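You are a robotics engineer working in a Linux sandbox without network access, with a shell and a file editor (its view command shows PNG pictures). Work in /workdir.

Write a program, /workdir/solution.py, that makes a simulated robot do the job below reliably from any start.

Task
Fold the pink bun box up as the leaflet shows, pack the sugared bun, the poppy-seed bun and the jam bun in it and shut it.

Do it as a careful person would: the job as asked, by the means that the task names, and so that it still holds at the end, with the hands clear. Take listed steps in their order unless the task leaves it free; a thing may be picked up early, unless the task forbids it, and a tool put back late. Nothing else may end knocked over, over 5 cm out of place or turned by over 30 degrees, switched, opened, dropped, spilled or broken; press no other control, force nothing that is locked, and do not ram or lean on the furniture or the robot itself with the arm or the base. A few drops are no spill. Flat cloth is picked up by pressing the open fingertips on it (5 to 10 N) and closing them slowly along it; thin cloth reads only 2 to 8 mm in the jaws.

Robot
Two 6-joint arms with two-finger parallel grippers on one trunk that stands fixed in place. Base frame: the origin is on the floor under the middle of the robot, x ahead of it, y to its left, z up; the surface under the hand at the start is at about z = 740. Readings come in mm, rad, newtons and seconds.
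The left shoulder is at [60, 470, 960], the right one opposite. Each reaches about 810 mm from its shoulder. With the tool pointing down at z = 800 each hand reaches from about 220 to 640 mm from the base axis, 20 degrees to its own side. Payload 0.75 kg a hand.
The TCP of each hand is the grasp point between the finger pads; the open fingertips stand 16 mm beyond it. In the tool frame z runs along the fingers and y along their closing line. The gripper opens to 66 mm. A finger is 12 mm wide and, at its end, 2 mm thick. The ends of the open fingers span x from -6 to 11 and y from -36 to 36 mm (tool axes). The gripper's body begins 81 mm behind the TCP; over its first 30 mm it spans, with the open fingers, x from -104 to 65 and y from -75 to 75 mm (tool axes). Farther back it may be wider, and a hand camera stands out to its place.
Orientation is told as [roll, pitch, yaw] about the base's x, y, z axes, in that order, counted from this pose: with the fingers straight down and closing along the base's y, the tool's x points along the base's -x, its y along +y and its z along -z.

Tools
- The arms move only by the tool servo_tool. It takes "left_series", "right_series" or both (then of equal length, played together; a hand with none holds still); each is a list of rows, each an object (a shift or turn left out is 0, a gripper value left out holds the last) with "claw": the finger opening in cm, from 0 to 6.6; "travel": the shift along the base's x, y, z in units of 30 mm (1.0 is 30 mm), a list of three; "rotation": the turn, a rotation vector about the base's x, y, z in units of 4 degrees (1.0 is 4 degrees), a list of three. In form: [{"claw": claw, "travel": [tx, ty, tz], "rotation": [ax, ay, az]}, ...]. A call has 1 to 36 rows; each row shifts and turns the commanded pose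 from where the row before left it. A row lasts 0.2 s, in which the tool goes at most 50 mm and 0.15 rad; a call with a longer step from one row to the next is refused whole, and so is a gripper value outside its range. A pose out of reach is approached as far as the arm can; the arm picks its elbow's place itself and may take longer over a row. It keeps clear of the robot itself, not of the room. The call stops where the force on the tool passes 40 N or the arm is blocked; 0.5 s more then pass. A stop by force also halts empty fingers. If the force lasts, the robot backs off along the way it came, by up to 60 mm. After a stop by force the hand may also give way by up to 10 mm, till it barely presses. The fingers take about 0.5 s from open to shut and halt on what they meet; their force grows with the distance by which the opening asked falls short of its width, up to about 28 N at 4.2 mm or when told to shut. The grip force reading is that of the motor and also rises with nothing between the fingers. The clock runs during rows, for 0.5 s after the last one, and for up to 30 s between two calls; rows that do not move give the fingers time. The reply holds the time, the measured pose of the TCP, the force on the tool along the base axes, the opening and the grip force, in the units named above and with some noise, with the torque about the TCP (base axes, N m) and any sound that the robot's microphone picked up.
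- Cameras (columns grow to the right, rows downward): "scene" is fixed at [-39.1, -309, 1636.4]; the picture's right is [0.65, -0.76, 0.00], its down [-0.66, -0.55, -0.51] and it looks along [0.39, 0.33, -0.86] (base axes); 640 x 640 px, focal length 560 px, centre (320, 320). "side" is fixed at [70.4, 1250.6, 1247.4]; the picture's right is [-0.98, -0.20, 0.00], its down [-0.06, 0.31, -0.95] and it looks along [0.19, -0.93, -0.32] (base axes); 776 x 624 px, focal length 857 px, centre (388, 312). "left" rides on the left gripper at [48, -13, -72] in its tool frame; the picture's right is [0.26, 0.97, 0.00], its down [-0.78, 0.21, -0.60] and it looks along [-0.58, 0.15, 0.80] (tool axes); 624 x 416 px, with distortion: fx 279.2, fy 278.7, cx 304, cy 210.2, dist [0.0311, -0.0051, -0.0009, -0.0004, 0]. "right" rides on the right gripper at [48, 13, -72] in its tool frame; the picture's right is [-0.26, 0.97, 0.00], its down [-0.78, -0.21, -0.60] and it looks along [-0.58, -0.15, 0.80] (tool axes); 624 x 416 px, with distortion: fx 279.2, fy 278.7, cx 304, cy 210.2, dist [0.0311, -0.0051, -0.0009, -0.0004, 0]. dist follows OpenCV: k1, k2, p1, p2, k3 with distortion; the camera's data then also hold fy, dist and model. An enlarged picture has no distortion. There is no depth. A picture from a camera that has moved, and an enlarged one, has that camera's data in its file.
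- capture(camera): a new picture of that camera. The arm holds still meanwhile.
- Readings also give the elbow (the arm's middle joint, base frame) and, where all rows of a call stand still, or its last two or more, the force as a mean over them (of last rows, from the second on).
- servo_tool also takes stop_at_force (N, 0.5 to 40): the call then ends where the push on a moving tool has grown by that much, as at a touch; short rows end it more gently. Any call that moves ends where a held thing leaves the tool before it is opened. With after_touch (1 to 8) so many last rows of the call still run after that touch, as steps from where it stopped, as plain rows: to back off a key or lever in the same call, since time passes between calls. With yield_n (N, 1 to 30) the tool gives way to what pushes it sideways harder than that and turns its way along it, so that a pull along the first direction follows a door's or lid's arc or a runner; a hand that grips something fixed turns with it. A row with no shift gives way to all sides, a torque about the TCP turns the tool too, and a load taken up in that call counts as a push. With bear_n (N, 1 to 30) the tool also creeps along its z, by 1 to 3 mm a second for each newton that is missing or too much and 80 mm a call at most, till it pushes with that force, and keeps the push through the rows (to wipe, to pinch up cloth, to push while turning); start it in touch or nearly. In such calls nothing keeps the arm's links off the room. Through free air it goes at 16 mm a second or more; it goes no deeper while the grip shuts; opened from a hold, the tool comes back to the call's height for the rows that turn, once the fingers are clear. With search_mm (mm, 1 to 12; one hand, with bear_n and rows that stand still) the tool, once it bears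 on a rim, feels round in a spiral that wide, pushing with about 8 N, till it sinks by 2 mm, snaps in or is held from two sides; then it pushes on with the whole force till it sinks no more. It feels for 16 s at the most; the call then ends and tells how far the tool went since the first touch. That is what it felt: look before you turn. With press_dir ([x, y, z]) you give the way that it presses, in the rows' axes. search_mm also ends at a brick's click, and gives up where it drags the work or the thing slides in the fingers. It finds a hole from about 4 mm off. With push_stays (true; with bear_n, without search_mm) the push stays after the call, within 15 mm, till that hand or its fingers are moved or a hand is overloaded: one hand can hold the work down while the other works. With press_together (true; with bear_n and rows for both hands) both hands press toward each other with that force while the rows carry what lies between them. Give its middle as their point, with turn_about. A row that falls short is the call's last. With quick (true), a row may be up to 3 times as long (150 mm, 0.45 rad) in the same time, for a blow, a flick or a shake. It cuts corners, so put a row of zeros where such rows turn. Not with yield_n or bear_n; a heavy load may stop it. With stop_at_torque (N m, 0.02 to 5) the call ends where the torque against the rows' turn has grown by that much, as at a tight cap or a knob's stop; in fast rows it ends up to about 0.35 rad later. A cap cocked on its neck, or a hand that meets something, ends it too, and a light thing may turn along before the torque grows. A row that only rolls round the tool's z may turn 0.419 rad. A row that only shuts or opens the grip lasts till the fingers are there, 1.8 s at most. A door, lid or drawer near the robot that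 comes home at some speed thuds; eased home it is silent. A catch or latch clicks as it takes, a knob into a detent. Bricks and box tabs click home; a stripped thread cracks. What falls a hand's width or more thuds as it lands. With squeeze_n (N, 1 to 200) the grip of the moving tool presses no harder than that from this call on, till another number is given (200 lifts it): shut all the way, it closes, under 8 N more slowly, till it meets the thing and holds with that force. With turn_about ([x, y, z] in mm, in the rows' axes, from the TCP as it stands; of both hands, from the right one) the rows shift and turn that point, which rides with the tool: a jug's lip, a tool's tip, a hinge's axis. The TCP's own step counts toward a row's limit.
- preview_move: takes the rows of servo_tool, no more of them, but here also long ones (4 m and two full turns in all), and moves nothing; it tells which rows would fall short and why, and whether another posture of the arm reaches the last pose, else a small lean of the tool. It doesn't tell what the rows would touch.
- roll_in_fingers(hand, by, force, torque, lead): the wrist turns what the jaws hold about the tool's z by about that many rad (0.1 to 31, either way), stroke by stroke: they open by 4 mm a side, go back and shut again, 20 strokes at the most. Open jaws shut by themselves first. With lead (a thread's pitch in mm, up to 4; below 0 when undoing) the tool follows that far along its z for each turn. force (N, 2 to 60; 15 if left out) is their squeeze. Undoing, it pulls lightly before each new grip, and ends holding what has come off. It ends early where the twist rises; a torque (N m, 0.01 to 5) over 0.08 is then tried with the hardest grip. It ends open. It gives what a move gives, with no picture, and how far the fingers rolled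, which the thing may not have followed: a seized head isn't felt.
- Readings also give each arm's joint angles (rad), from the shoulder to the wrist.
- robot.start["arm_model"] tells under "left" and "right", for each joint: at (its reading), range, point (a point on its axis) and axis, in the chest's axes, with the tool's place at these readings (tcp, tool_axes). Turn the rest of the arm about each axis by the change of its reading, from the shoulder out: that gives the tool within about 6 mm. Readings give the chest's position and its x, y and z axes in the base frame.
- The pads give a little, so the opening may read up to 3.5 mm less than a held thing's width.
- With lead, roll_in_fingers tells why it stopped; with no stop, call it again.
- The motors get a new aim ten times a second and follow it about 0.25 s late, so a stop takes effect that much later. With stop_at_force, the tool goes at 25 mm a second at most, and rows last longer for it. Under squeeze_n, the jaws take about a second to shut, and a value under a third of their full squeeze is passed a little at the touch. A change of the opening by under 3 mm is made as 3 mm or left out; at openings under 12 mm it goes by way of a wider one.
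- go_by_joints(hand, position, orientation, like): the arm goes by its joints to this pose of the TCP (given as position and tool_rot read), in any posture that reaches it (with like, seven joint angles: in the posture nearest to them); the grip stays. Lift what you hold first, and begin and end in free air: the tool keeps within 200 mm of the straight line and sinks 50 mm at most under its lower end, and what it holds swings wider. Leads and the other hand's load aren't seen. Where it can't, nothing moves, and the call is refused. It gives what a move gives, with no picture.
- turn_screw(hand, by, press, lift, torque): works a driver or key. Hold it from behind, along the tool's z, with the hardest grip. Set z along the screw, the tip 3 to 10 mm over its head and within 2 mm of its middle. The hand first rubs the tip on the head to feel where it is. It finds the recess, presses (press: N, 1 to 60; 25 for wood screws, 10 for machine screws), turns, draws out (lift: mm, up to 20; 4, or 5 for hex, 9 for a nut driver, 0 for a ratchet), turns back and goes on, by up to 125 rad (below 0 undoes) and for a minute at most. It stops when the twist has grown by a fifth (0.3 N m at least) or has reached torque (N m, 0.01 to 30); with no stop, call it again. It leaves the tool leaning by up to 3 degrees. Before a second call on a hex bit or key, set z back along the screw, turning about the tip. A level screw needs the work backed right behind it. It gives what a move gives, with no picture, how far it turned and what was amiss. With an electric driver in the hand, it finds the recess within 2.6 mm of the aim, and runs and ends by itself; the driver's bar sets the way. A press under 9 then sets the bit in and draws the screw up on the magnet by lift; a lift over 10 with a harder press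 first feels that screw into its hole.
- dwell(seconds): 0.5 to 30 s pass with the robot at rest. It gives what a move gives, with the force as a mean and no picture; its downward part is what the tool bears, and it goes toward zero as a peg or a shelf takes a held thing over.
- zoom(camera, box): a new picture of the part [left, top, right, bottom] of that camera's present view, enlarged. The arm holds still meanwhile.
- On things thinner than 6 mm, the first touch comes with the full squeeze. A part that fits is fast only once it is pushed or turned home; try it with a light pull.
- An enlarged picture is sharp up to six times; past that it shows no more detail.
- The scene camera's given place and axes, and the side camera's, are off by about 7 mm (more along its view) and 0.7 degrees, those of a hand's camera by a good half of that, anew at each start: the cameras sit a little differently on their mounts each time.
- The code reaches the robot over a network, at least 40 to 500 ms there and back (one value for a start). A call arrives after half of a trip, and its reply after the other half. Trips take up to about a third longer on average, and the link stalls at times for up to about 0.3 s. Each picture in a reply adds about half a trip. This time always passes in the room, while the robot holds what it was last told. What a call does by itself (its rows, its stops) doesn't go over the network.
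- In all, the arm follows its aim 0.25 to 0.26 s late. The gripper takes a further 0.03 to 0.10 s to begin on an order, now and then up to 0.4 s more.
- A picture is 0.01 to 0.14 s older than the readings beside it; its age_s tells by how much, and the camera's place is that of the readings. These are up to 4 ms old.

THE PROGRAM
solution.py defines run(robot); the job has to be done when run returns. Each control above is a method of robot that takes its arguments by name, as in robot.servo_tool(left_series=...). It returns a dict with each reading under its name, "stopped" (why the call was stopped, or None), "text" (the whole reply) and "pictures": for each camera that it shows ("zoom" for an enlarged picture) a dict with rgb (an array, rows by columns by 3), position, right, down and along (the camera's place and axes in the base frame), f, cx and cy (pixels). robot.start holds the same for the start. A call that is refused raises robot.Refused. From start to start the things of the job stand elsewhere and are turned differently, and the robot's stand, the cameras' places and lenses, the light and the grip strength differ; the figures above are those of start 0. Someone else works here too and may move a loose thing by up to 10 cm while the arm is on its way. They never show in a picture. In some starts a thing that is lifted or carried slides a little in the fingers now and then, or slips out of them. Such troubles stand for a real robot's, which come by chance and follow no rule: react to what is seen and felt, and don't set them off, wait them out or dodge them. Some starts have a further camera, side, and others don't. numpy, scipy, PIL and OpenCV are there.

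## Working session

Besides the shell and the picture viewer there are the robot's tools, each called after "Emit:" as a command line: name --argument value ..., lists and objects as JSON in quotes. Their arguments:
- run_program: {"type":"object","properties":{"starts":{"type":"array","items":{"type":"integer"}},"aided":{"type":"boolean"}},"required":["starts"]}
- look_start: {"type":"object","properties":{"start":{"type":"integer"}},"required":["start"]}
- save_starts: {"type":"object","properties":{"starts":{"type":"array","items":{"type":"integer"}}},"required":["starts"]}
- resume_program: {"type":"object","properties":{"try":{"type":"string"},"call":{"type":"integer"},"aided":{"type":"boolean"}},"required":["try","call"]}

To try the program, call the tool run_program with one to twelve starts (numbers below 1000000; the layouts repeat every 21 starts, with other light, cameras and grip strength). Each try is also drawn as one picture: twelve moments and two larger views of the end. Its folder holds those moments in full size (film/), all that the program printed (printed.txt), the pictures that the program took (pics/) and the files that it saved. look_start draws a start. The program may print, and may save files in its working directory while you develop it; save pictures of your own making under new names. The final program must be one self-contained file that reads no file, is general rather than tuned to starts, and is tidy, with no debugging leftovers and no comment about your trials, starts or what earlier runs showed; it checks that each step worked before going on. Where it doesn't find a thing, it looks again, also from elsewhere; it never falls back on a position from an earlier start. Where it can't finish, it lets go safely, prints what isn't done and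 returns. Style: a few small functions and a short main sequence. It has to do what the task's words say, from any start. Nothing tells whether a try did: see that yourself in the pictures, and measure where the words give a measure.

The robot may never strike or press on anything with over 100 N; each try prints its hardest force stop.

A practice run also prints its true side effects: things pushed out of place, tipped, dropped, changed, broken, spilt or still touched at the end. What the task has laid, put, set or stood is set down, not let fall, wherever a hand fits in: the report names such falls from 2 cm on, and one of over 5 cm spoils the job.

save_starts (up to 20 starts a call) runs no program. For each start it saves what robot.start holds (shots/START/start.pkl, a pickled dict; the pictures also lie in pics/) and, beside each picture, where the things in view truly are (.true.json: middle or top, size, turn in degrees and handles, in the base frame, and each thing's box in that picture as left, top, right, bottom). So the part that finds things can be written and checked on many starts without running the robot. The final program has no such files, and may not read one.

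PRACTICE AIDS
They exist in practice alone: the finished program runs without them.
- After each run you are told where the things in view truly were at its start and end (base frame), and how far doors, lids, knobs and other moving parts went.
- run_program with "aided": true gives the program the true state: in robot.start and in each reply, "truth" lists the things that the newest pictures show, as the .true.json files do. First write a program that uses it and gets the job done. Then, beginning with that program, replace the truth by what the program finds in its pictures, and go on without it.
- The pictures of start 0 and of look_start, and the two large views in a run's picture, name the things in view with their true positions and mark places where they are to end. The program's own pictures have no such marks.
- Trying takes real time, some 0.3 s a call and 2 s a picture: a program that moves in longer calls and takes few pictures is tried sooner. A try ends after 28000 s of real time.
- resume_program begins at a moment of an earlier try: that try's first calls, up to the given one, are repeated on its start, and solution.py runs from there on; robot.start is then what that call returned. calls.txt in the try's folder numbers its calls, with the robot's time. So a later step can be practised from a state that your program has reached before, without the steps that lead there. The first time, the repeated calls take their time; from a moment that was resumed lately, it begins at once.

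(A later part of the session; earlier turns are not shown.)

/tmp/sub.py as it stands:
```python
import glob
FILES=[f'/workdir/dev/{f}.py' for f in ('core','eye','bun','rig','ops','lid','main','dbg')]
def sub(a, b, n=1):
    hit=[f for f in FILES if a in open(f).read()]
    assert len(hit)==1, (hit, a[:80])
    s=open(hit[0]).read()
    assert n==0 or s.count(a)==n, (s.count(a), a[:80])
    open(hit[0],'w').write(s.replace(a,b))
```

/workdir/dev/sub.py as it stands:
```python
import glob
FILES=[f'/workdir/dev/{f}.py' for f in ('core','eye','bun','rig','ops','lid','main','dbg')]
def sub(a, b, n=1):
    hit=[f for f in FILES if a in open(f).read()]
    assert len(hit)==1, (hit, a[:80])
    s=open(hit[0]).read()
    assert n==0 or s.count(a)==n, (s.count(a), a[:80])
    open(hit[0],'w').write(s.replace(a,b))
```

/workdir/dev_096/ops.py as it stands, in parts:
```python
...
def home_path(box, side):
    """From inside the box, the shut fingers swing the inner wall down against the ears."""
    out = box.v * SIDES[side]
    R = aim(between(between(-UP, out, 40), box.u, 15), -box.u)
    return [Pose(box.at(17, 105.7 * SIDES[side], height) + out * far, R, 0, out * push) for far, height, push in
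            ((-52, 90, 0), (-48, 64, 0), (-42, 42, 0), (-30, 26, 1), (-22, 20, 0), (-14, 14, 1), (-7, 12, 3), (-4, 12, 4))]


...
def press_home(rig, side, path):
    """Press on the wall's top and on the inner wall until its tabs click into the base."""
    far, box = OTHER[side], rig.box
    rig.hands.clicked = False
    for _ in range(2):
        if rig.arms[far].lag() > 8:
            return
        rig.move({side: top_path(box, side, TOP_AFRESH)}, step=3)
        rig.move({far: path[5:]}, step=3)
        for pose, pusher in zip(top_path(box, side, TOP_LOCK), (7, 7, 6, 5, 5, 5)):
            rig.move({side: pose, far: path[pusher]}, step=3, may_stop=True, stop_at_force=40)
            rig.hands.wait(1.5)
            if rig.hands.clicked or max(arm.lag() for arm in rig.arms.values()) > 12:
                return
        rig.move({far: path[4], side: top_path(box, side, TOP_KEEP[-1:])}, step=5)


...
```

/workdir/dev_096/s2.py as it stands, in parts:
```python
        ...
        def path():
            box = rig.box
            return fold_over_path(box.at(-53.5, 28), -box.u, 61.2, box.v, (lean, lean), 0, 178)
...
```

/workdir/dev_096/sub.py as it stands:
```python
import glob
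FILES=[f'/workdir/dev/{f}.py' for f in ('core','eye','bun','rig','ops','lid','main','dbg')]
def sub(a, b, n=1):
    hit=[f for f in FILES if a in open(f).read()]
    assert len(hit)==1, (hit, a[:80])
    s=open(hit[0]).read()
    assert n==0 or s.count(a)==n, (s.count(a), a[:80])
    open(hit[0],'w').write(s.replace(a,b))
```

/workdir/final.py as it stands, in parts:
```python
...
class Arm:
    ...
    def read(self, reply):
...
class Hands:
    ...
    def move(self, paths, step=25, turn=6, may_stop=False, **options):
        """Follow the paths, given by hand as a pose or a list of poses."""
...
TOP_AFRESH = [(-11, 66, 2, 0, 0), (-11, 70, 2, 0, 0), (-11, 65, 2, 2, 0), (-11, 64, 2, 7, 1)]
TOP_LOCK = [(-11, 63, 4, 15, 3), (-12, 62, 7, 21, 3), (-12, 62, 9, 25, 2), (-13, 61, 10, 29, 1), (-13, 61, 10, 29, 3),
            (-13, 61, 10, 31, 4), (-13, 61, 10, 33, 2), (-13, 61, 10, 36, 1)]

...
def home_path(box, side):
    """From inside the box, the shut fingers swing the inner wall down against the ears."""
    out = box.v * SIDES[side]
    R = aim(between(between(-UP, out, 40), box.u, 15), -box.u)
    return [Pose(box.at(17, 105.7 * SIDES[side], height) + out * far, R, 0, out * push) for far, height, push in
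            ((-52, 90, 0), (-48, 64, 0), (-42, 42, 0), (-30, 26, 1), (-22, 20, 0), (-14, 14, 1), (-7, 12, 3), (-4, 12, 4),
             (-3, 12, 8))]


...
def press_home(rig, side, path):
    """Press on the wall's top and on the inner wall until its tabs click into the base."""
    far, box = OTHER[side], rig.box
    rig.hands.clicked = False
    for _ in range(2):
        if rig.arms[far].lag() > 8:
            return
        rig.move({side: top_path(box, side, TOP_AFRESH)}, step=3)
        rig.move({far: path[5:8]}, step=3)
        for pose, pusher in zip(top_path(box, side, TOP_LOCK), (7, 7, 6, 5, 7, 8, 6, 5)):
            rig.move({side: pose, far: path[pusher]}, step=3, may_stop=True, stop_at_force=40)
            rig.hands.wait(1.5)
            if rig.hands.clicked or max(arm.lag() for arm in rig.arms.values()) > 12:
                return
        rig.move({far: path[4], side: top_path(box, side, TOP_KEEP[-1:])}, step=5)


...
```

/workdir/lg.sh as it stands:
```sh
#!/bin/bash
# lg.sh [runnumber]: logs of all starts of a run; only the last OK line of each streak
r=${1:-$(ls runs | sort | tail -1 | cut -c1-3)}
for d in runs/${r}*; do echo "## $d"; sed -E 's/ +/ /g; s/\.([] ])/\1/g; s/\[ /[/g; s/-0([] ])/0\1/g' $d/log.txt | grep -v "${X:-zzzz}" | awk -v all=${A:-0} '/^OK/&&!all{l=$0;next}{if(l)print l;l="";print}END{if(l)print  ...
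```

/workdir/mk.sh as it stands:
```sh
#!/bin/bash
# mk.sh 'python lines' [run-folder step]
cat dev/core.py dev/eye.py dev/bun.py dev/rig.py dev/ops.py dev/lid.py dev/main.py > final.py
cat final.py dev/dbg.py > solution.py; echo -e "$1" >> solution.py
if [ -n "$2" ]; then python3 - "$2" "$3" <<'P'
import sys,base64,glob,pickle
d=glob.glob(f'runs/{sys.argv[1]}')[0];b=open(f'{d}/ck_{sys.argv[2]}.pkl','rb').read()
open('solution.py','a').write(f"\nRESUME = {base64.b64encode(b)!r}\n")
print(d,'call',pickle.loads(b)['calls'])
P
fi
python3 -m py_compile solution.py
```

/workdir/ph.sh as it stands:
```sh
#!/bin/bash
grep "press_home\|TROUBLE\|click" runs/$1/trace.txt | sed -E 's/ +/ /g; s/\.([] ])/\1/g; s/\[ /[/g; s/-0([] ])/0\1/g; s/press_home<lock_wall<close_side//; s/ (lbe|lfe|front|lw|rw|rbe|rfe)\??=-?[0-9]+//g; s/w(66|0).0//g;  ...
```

Emit:
resume_program --try "098_start172" --call 562 --aided true

```text
start 172: the program ran to its end; ended at 1332 s after 187 calls; force stops 0; side effects: none; picture: runs/100_start172/film.png
truly, at the start (base frame, mm): pink bun box middle [337.0, 69.0, 741.0], turned -129.0 degrees; sugared bun middle [573.0, -305.0, 762.0], turned -120.0 degrees; pink bun box inside top [340.0, 67.0, 742.0], turned -129.0 degrees; poppy-seed bun middle [499.0, -263.0, 762.0], turned -50.0 degrees; jam bun middle [426.0, -220.0, 762.0], turned 20.0 degrees; bun platter middle [499.0, -263.0, 745.0], turned 60.0 degrees; pink bun box front wall middle [271.0, 122.0, 741.0], turned to -0.0 degrees (shut 90.0, open 0.0); pink bun box right front ear middle [193.0, 22.0, 741.0], turned to -0.0 degrees (shut 90.0, open 0.0); pink bun box right outer wall middle [251.0, -38.0, 741.0], turned to -0.0 degrees (shut 90.0, open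 0.0); pink bun box back wall middle [403.0, 17.0, 741.0], turned to -0.0 degrees (shut 90.0, open 0.0); pink bun box right lid wing middle [393.0, -130.0, 741.0], turned to -0.0 degrees (shut 90.0, open 0.0); pink bun box right wall top middle [230.0, -64.0, 741.0], turned to 0.0 degrees (shut 90.0, open 0.0); pink bun box right back ear middle [322.0, -81.0, 741.0], turned to -0.0 degrees (shut 90.0, open 0.0); pink bun box right inner wall middle [210.0, -89.0, 741.0], turned to 0.0 degrees (shut 90.0, open 0.0); pink bun box left front ear middle [351.0, 220.0, 741.0], turned to -0.0 degrees (shut 90.0, open 0.0); bun box leaflet middle [746.0, -202.0, 883.0], turned -92.0 degrees
truly, at the end (base frame, mm): pink bun box middle [372.0, 190.0, 741.0], turned -91.0 degrees; sugared bun middle [573.0, -305.0, 762.0], turned -120.0 degrees; pink bun box inside top [376.0, 189.0, 742.0], turned -91.0 degrees; poppy-seed bun middle [499.0, -263.0, 762.0], turned -50.0 degrees; jam bun middle [426.0, -220.0, 762.0], turned 20.0 degrees; checked towel middle [319.0, 522.0, 760.0], its own corners [[289.0, 591.0, 741.0], [413.0, 541.0, 741.0], [437.0, 449.0, 741.0], [216.0, 502.0, 742.0]], 23% lying open
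truly, parts that move: pink bun box front wall turns from 90 (shut) to 0 (open) degrees: -0 at the start, -0 to 91.3 on the way, 88.7 at the end; pink bun box right front ear turns from 90 (shut) to 0 (open) degrees: -0 at the start, -0 to 93.1 on the way, 89.5 at the end; pink bun box right outer wall turns from 90 (shut) to 0 (open) degrees: -0 at the start, -0 to 90.6 on the way, 89.5 at the end; pink bun box back wall turns from 90 (shut) to 0 (open) degrees: -0 at the start, -0 to 90 on the way, 85.3 at the end; pink bun box right lid wing turns from 90 (shut) to 0 (open) degrees: -0 at the start, -0 to 0.2 on the way, 0.2 at the end; pink bun box right wall top turns from 90 (shut) to 0 (open) degrees: 0 at the start, 0 to 100.5 on the way, 90.5 at the end; pink bun box right back ear turns from 90 (shut) to 0 (open) degrees: -0 at the start, -0 to 94.5 on the way, 89.4 at the end; pink bun box right inner wall turns from 90 (shut) to 0 (open) degrees: 0 at the start, 0 to 118.7 on the way, 89.1 at the end
```

```bash
cd /workdir; ./ph.sh 100_start172; ./lg.sh 100
```

```text
 604  r tip[-6 -101 51] off[1 0 -2] F[-1 -1 6]  | [372 191 741] -2 t0 back=79 ro=90 rt=52 ri=110
 605  l tip[21 -96 11] off[4 6 -1] F[0 8 0]  | [373 190 741] -2 t0 back=80 ro=90 rt=57 ri=119
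 606  r tip[-6 -103 51] off[2 -1 -1] F[-1 -5 13]  l tip[18 -98 14] off[1 0 2] F[2 2 -1]  | [376 188 741] -3 t0 back=80 ro=90 rt=59 ri=117
 608  r tip[-6 -104 50] off[2 -2 -1] F[-1 -3 18]  l tip[15 -96 16] off[-2 -4 2] F[1 0 -1]  | [376 188 741] -3 t0 back=81 ro=90 rt=65 ri=109
 610  r tip[-6 -106 49] off[2 -2 -2] F[1 1 21]  l tip[13 -96 15] off[-4 -4 1] F[0 -1 0]  | [376 188 741] -3 t0 back=82 ro=90 rt=73 ri=101
 612  r tip[-7 -106 48] off[2 -2 -2] F[-1 -4 26]  l tip[14 -95 14] off[-3 -4 0] F[-2 1 -1]  | [376 188 741] -3 t0 back=82 ro=90 rt=75 ri=99
 614  r tip[-6 -105 48] off[2 -2 -1] F[-2 -7 26]  l tip[20 -96 11] off[3 6 -1] F[-1 11 2]  | [376 188 741] -4 t0 back=82 ro=91 rt=75 ri=99
 616  r tip[-7 -106 46] off[1 -2 -4] F[0 -2 25]  l tip[18 -102 13] off[1 0 1] F[3 9 -1]  | [378 183 741] -5 t0 back=82 ro=90 rt=77 ri=98
 618  r tip[-7 -106 46] off[1 -3 -4] F[2 1 25]  l tip[16 -102 14] off[-1 -3 2] F[1 1 -1]  | [378 183 741] -5 t0 back=82 ro=89 rt=77 ri=98
 620  r tip[-7 -106 46] off[1 -3 -4] F[1 1 28]  l tip[14 -98 16] off[-3 -6 2] F[2 -1 -1]  | [377 183 742] -5 t1 back=82 ro=89 rt=78 ri=97
 622  l tip[15 -87 20] off[-2 -4 0] F[1 0 -2]  r tip[-8 -102 47] off[0 -1 -6] F[2 3 3]  | [363 189 745] 3 t2 back=82 ro=89 rt=77 ri=97
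 623  r tip[-9 -101 48] off[-1 0 -5] F[1 0 4]  | [360 188 741] 5 t0 back=81 ro=90 rt=59 ri=106
 624  l tip[17 -100 11] off[0 2 -1] F[-1 7 0]  | [361 188 741] 5 t0 back=81 ro=90 rt=63 ri=116
 625  r tip[-8 -104 48] off[0 -2 -4] F[0 -4 11]  l tip[17 -103 14] off[0 -4 2] F[2 1 0]  | [365 185 741] 2 t0 back=81 ro=90 rt=64 ri=115
 627  r tip[-8 -105 47] off[0 -2 -4] F[-1 -4 17]  l tip[12 -96 13] off[-5 -4 -1] F[1 -1 -2]  | [365 185 741] 2 t0 back=82 ro=90 rt=73 ri=99
 629  r tip[-8 -106 46] off[0 -2 -5] F[0 -2 20]  l tip[13 -96 16] off[-4 -5 2] F[1 0 0]  | [366 185 741] 2 t0 back=82 ro=90 rt=78 ri=94
 631  r tip[-8 -106 46] off[0 -3 -4] F[-2 -6 26]  l tip[14 -95 15] off[-3 -3 1] F[-1 -1 -1]  | [366 185 741] 2 t0 back=83 ro=90 rt=78 ri=94
 633  r tip[-7 -106 46] off[1 -3 -4] F[-2 -7 25]  l tip[19 -99 10] off[2 3 -2] F[2 7 0]  | [372 182 741] -1 t0 back=83 ro=90 rt=78 ri=93
 635  r tip[-7 -106 46] off[1 -3 -4] F[-1 -7 28]  l tip[18 -100 11] off[1 2 -1] F[2 9 0]  | [374 181 741] -2 t0 back=83 ro=90 rt=79 ri=93
 637  r tip[-7 -106 45] off[1 -3 -5] F[0 -1 28]  l tip[18 -101 13] off[1 -2 1] F[2 2 0]  | [374 181 741] -3 t0 back=83 ro=90 rt=79 ri=93
 639  r tip[-7 -106 45] off[1 -3 -5] F[1 -1 30]  l tip[14 -98 17] off[-3 -7 3] F[1 -2 -1]  | [374 181 741] -3 t0 back=83 ro=89 rt=82 ri=89
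 641  l tip[15 -86 20] off[-2 -2 0] F[1 0 0]  r tip[-8 -102 46] off[-1 -1 -7] F[2 2 5]  | [360 187 742] 5 t1 back=82 ro=89 rt=76 ri=87
 TROUBLE 643 lock_wall<close_side the right wall does not click home | [359 189 741] 6 t0 back=73 ro=88 rt=43 ri=85
 728  r tip[-8 -100 51] off[-1 1 -2] F[2 2 3]  | [367 193 741] 2 t0 back=81 ro=90 rt=67 ri=95
 729  l tip[21 -98 11] off[4 4 -1] F[0 7 0]  | [368 193 741] 1 t0 back=81 ro=90 rt=69 ri=111
 730  r tip[-8 -104 50] off[-1 -2 -2] F[1 0 9]  l tip[19 -101 13] off[2 -3 1] F[0 0 0]  | [372 190 742] -1 t1 back=82 ro=90 rt=69 ri=111
 732  r tip[-9 -104 49] off[-1 -1 -2] F[-1 -4 17]  l tip[16 -96 15] off[-1 -4 1] F[0 1 -1]  | [372 189 741] -1 t0 back=82 ro=90 rt=78 ri=101
 734  r tip[-9 -105 48] off[-1 -2 -2] F[-1 0 19]  l tip[16 -95 14] off[-1 -3 0] F[1 -1 -1]  | [372 189 741] -1 t0 back=83 ro=90 rt=86 ri=93
 TEXT 1301.4 heard: click, click
## runs/100_start172
 TROUBLE 643 lock_wall<close_side the right wall does not click home | [359 189 741] 6 t0 front=88 back=73 lbe=89 lfe?=-12 rbe=89 rfe=89 ro=88 rt=43 ri=85
 SEARCH<review 670 3s [353 190 6] err[-6 1 0] 
 TEXT 1301.4 heard: click, click
OK 7 c=749 t=1332 [372 190 741] -1 t0 front?=89 back?=85 lbe?=89 lfe?=-12 rbe?=89 rfe?=90 ro?=90 rt?=90 ri?=89 | err[-7 3 0] 
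```

```bash
cd /workdir; cat > /tmp/e.py <<'E'
exec(open('/workdir/dev/sub.py').read())
sub("""(-13, 61, 10, 29, 1), (-13, 61, 10, 29, 3),
            (-13, 61, 10, 31, 4), (-13, 61, 10, 33, 2), (-13, 61, 10, 36, 1)]""", """(-13, 61, 10, 29, 2), (-13, 61, 10, 32, 2),
            (-13, 61, 10, 34, 1), (-13, 61, 10, 37, 1)]""")
sub("(7, 7, 6, 5, 7, 8, 6, 5)", "(7, 7, 7, 6, 6, 5, 5)")
sub("(-7, 12, 3), (-4, 12, 4),\n             (-3, 12, 8))]", "(-7, 12, 3), (-4, 12, 4))]")
sub("rig.move({far: path[5:8]}, step=3)", "rig.move({far: path[5:]}, step=3)")
E
python3 /tmp/e.py; ./mk.sh 'MAX_TROUBLES = 5\nUNTIL = 7' 098_start172 6
```

```text
runs/098_start172 call 562
```

Emit:
resume_program --try "098_start172" --call 562 --aided true

```text
start 172: the program ran to its end; ended at 1094 s after 61 calls; force stops 0; side effects: none; picture: runs/101_start172/film.png
truly, at the start (base frame, mm): pink bun box middle [337.0, 69.0, 741.0], turned -129.0 degrees; sugared bun middle [573.0, -305.0, 762.0], turned -120.0 degrees; pink bun box inside top [340.0, 67.0, 742.0], turned -129.0 degrees; poppy-seed bun middle [499.0, -263.0, 762.0], turned -50.0 degrees; jam bun middle [426.0, -220.0, 762.0], turned 20.0 degrees; bun platter middle [499.0, -263.0, 745.0], turned 60.0 degrees; pink bun box front wall middle [271.0, 122.0, 741.0], turned to -0.0 degrees (shut 90.0, open 0.0); pink bun box right front ear middle [193.0, 22.0, 741.0], turned to -0.0 degrees (shut 90.0, open 0.0); pink bun box right outer wall middle [251.0, -38.0, 741.0], turned to -0.0 degrees (shut 90.0, open 0.0); pink bun box back wall middle [403.0, 17.0, 741.0], turned to -0.0 degrees (shut 90.0, open 0.0); pink bun box right lid wing middle [393.0, -130.0, 741.0], turned to -0.0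 degrees (shut 90.0, open 0.0); pink bun box right wall top middle [230.0, -64.0, 741.0], turned to 0.0 degrees (shut 90.0, open 0.0); pink bun box right back ear middle [322.0, -81.0, 741.0], turned to -0.0 degrees (shut 90.0, open 0.0); pink bun box right inner wall middle [210.0, -89.0, 741.0], turned to 0.0 degrees (shut 90.0, open 0.0); pink bun box left front ear middle [351.0, 220.0, 741.0], turned to -0.0 degrees (shut 90.0, open 0.0); bun box leaflet middle [746.0, -202.0, 883.0], turned -92.0 degrees
truly, at the end (base frame, mm): pink bun box middle [383.0, 187.0, 741.0], turned -97.0 degrees; sugared bun middle [573.0, -305.0, 762.0], turned -120.0 degrees; pink bun box inside top [387.0, 186.0, 742.0], turned -97.0 degrees; poppy-seed bun middle [499.0, -263.0, 762.0], turned -50.0 degrees; jam bun middle [426.0, -220.0, 762.0], turned 20.0 degrees; checked towel middle [319.0, 522.0, 760.0], its own corners [[289.0, 591.0, 741.0], [413.0, 541.0, 741.0], [437.0, 448.0, 741.0], [216.0, 502.0, 742.0]], 23% lying open
truly, parts that move: pink bun box front wall turns from 90 (shut) to 0 (open) degrees: -0 at the start, -0 to 88.7 on the way, 87.7 at the end; pink bun box right front ear turns from 90 (shut) to 0 (open) degrees: -0 at the start, -0 to 89.6 on the way, 89.5 at the end; pink bun box right outer wall turns from 90 (shut) to 0 (open) degrees: -0 at the start, -0 to 90.1 on the way, 89.6 at the end; pink bun box back wall turns from 90 (shut) to 0 (open) degrees: -0 at the start, -0 to 89.5 on the way, 85.3 at the end; pink bun box right lid wing turns from 90 (shut) to 0 (open) degrees: -0 at the start, -0 to 0.2 on the way, 0.2 at the end; pink bun box right wall top turns from 90 (shut) to 0 (open) degrees: 0 at the start, 0 to 92.8 on the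 way, 90.9 at the end; pink bun box right back ear turns from 90 (shut) to 0 (open) degrees: -0 at the start, -0 to 94.5 on the way, 89.5 at the end; pink bun box right inner wall turns from 90 (shut) to 0 (open) degrees: 0 at the start, 0 to 113.9 on the way, 89.4 at the end
```

```bash
cd /workdir; ./ph.sh 101_start172; ./lg.sh 101; ./mk.sh 'MAX_TROUBLES = 6'
```

```text
 602  r tip[-6 -102 51] off[1 -1 -2] F[0 0 5]  | [375 191 741] -1 t0 back=81 ro=90 rt=63 ri=99
 603  l tip[19 -99 12] off[2 2 0] F[-1 7 0]  | [376 190 741] -2 t0 back=81 ro=90 rt=66 ri=114
 604  r tip[-6 -105 50] off[1 -3 -2] F[-2 -7 13]  l tip[17 -103 13] off[0 -1 1] F[-2 5 1]  | [380 187 741] -4 t0 back=81 ro=90 rt=67 ri=113
 606  r tip[-6 -106 49] off[2 -4 -2] F[-1 -5 19]  l tip[16 -104 12] off[-1 -2 0] F[-1 5 0]  | [381 186 741] -5 t0 back=82 ro=90 rt=74 ri=106
 608  r tip[-6 -107 48] off[2 -4 -3] F[1 -2 20]  l tip[15 -105 13] off[-2 -4 1] F[2 1 -2]  | [384 185 741] -7 t0 back=83 ro=90 rt=85 ri=96
 TEXT 1063.0 heard: click, click
## runs/101_start172
 TEXT 1063.0 heard: click, click
OK 7 c=623 t=1094 [383 187 741] -7 t0 front?=88 back?=85 lbe?=89 lfe?=-12 rbe?=90 rfe?=90 ro?=90 rt?=91 ri?=89 | err[-7 2 0] 
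```

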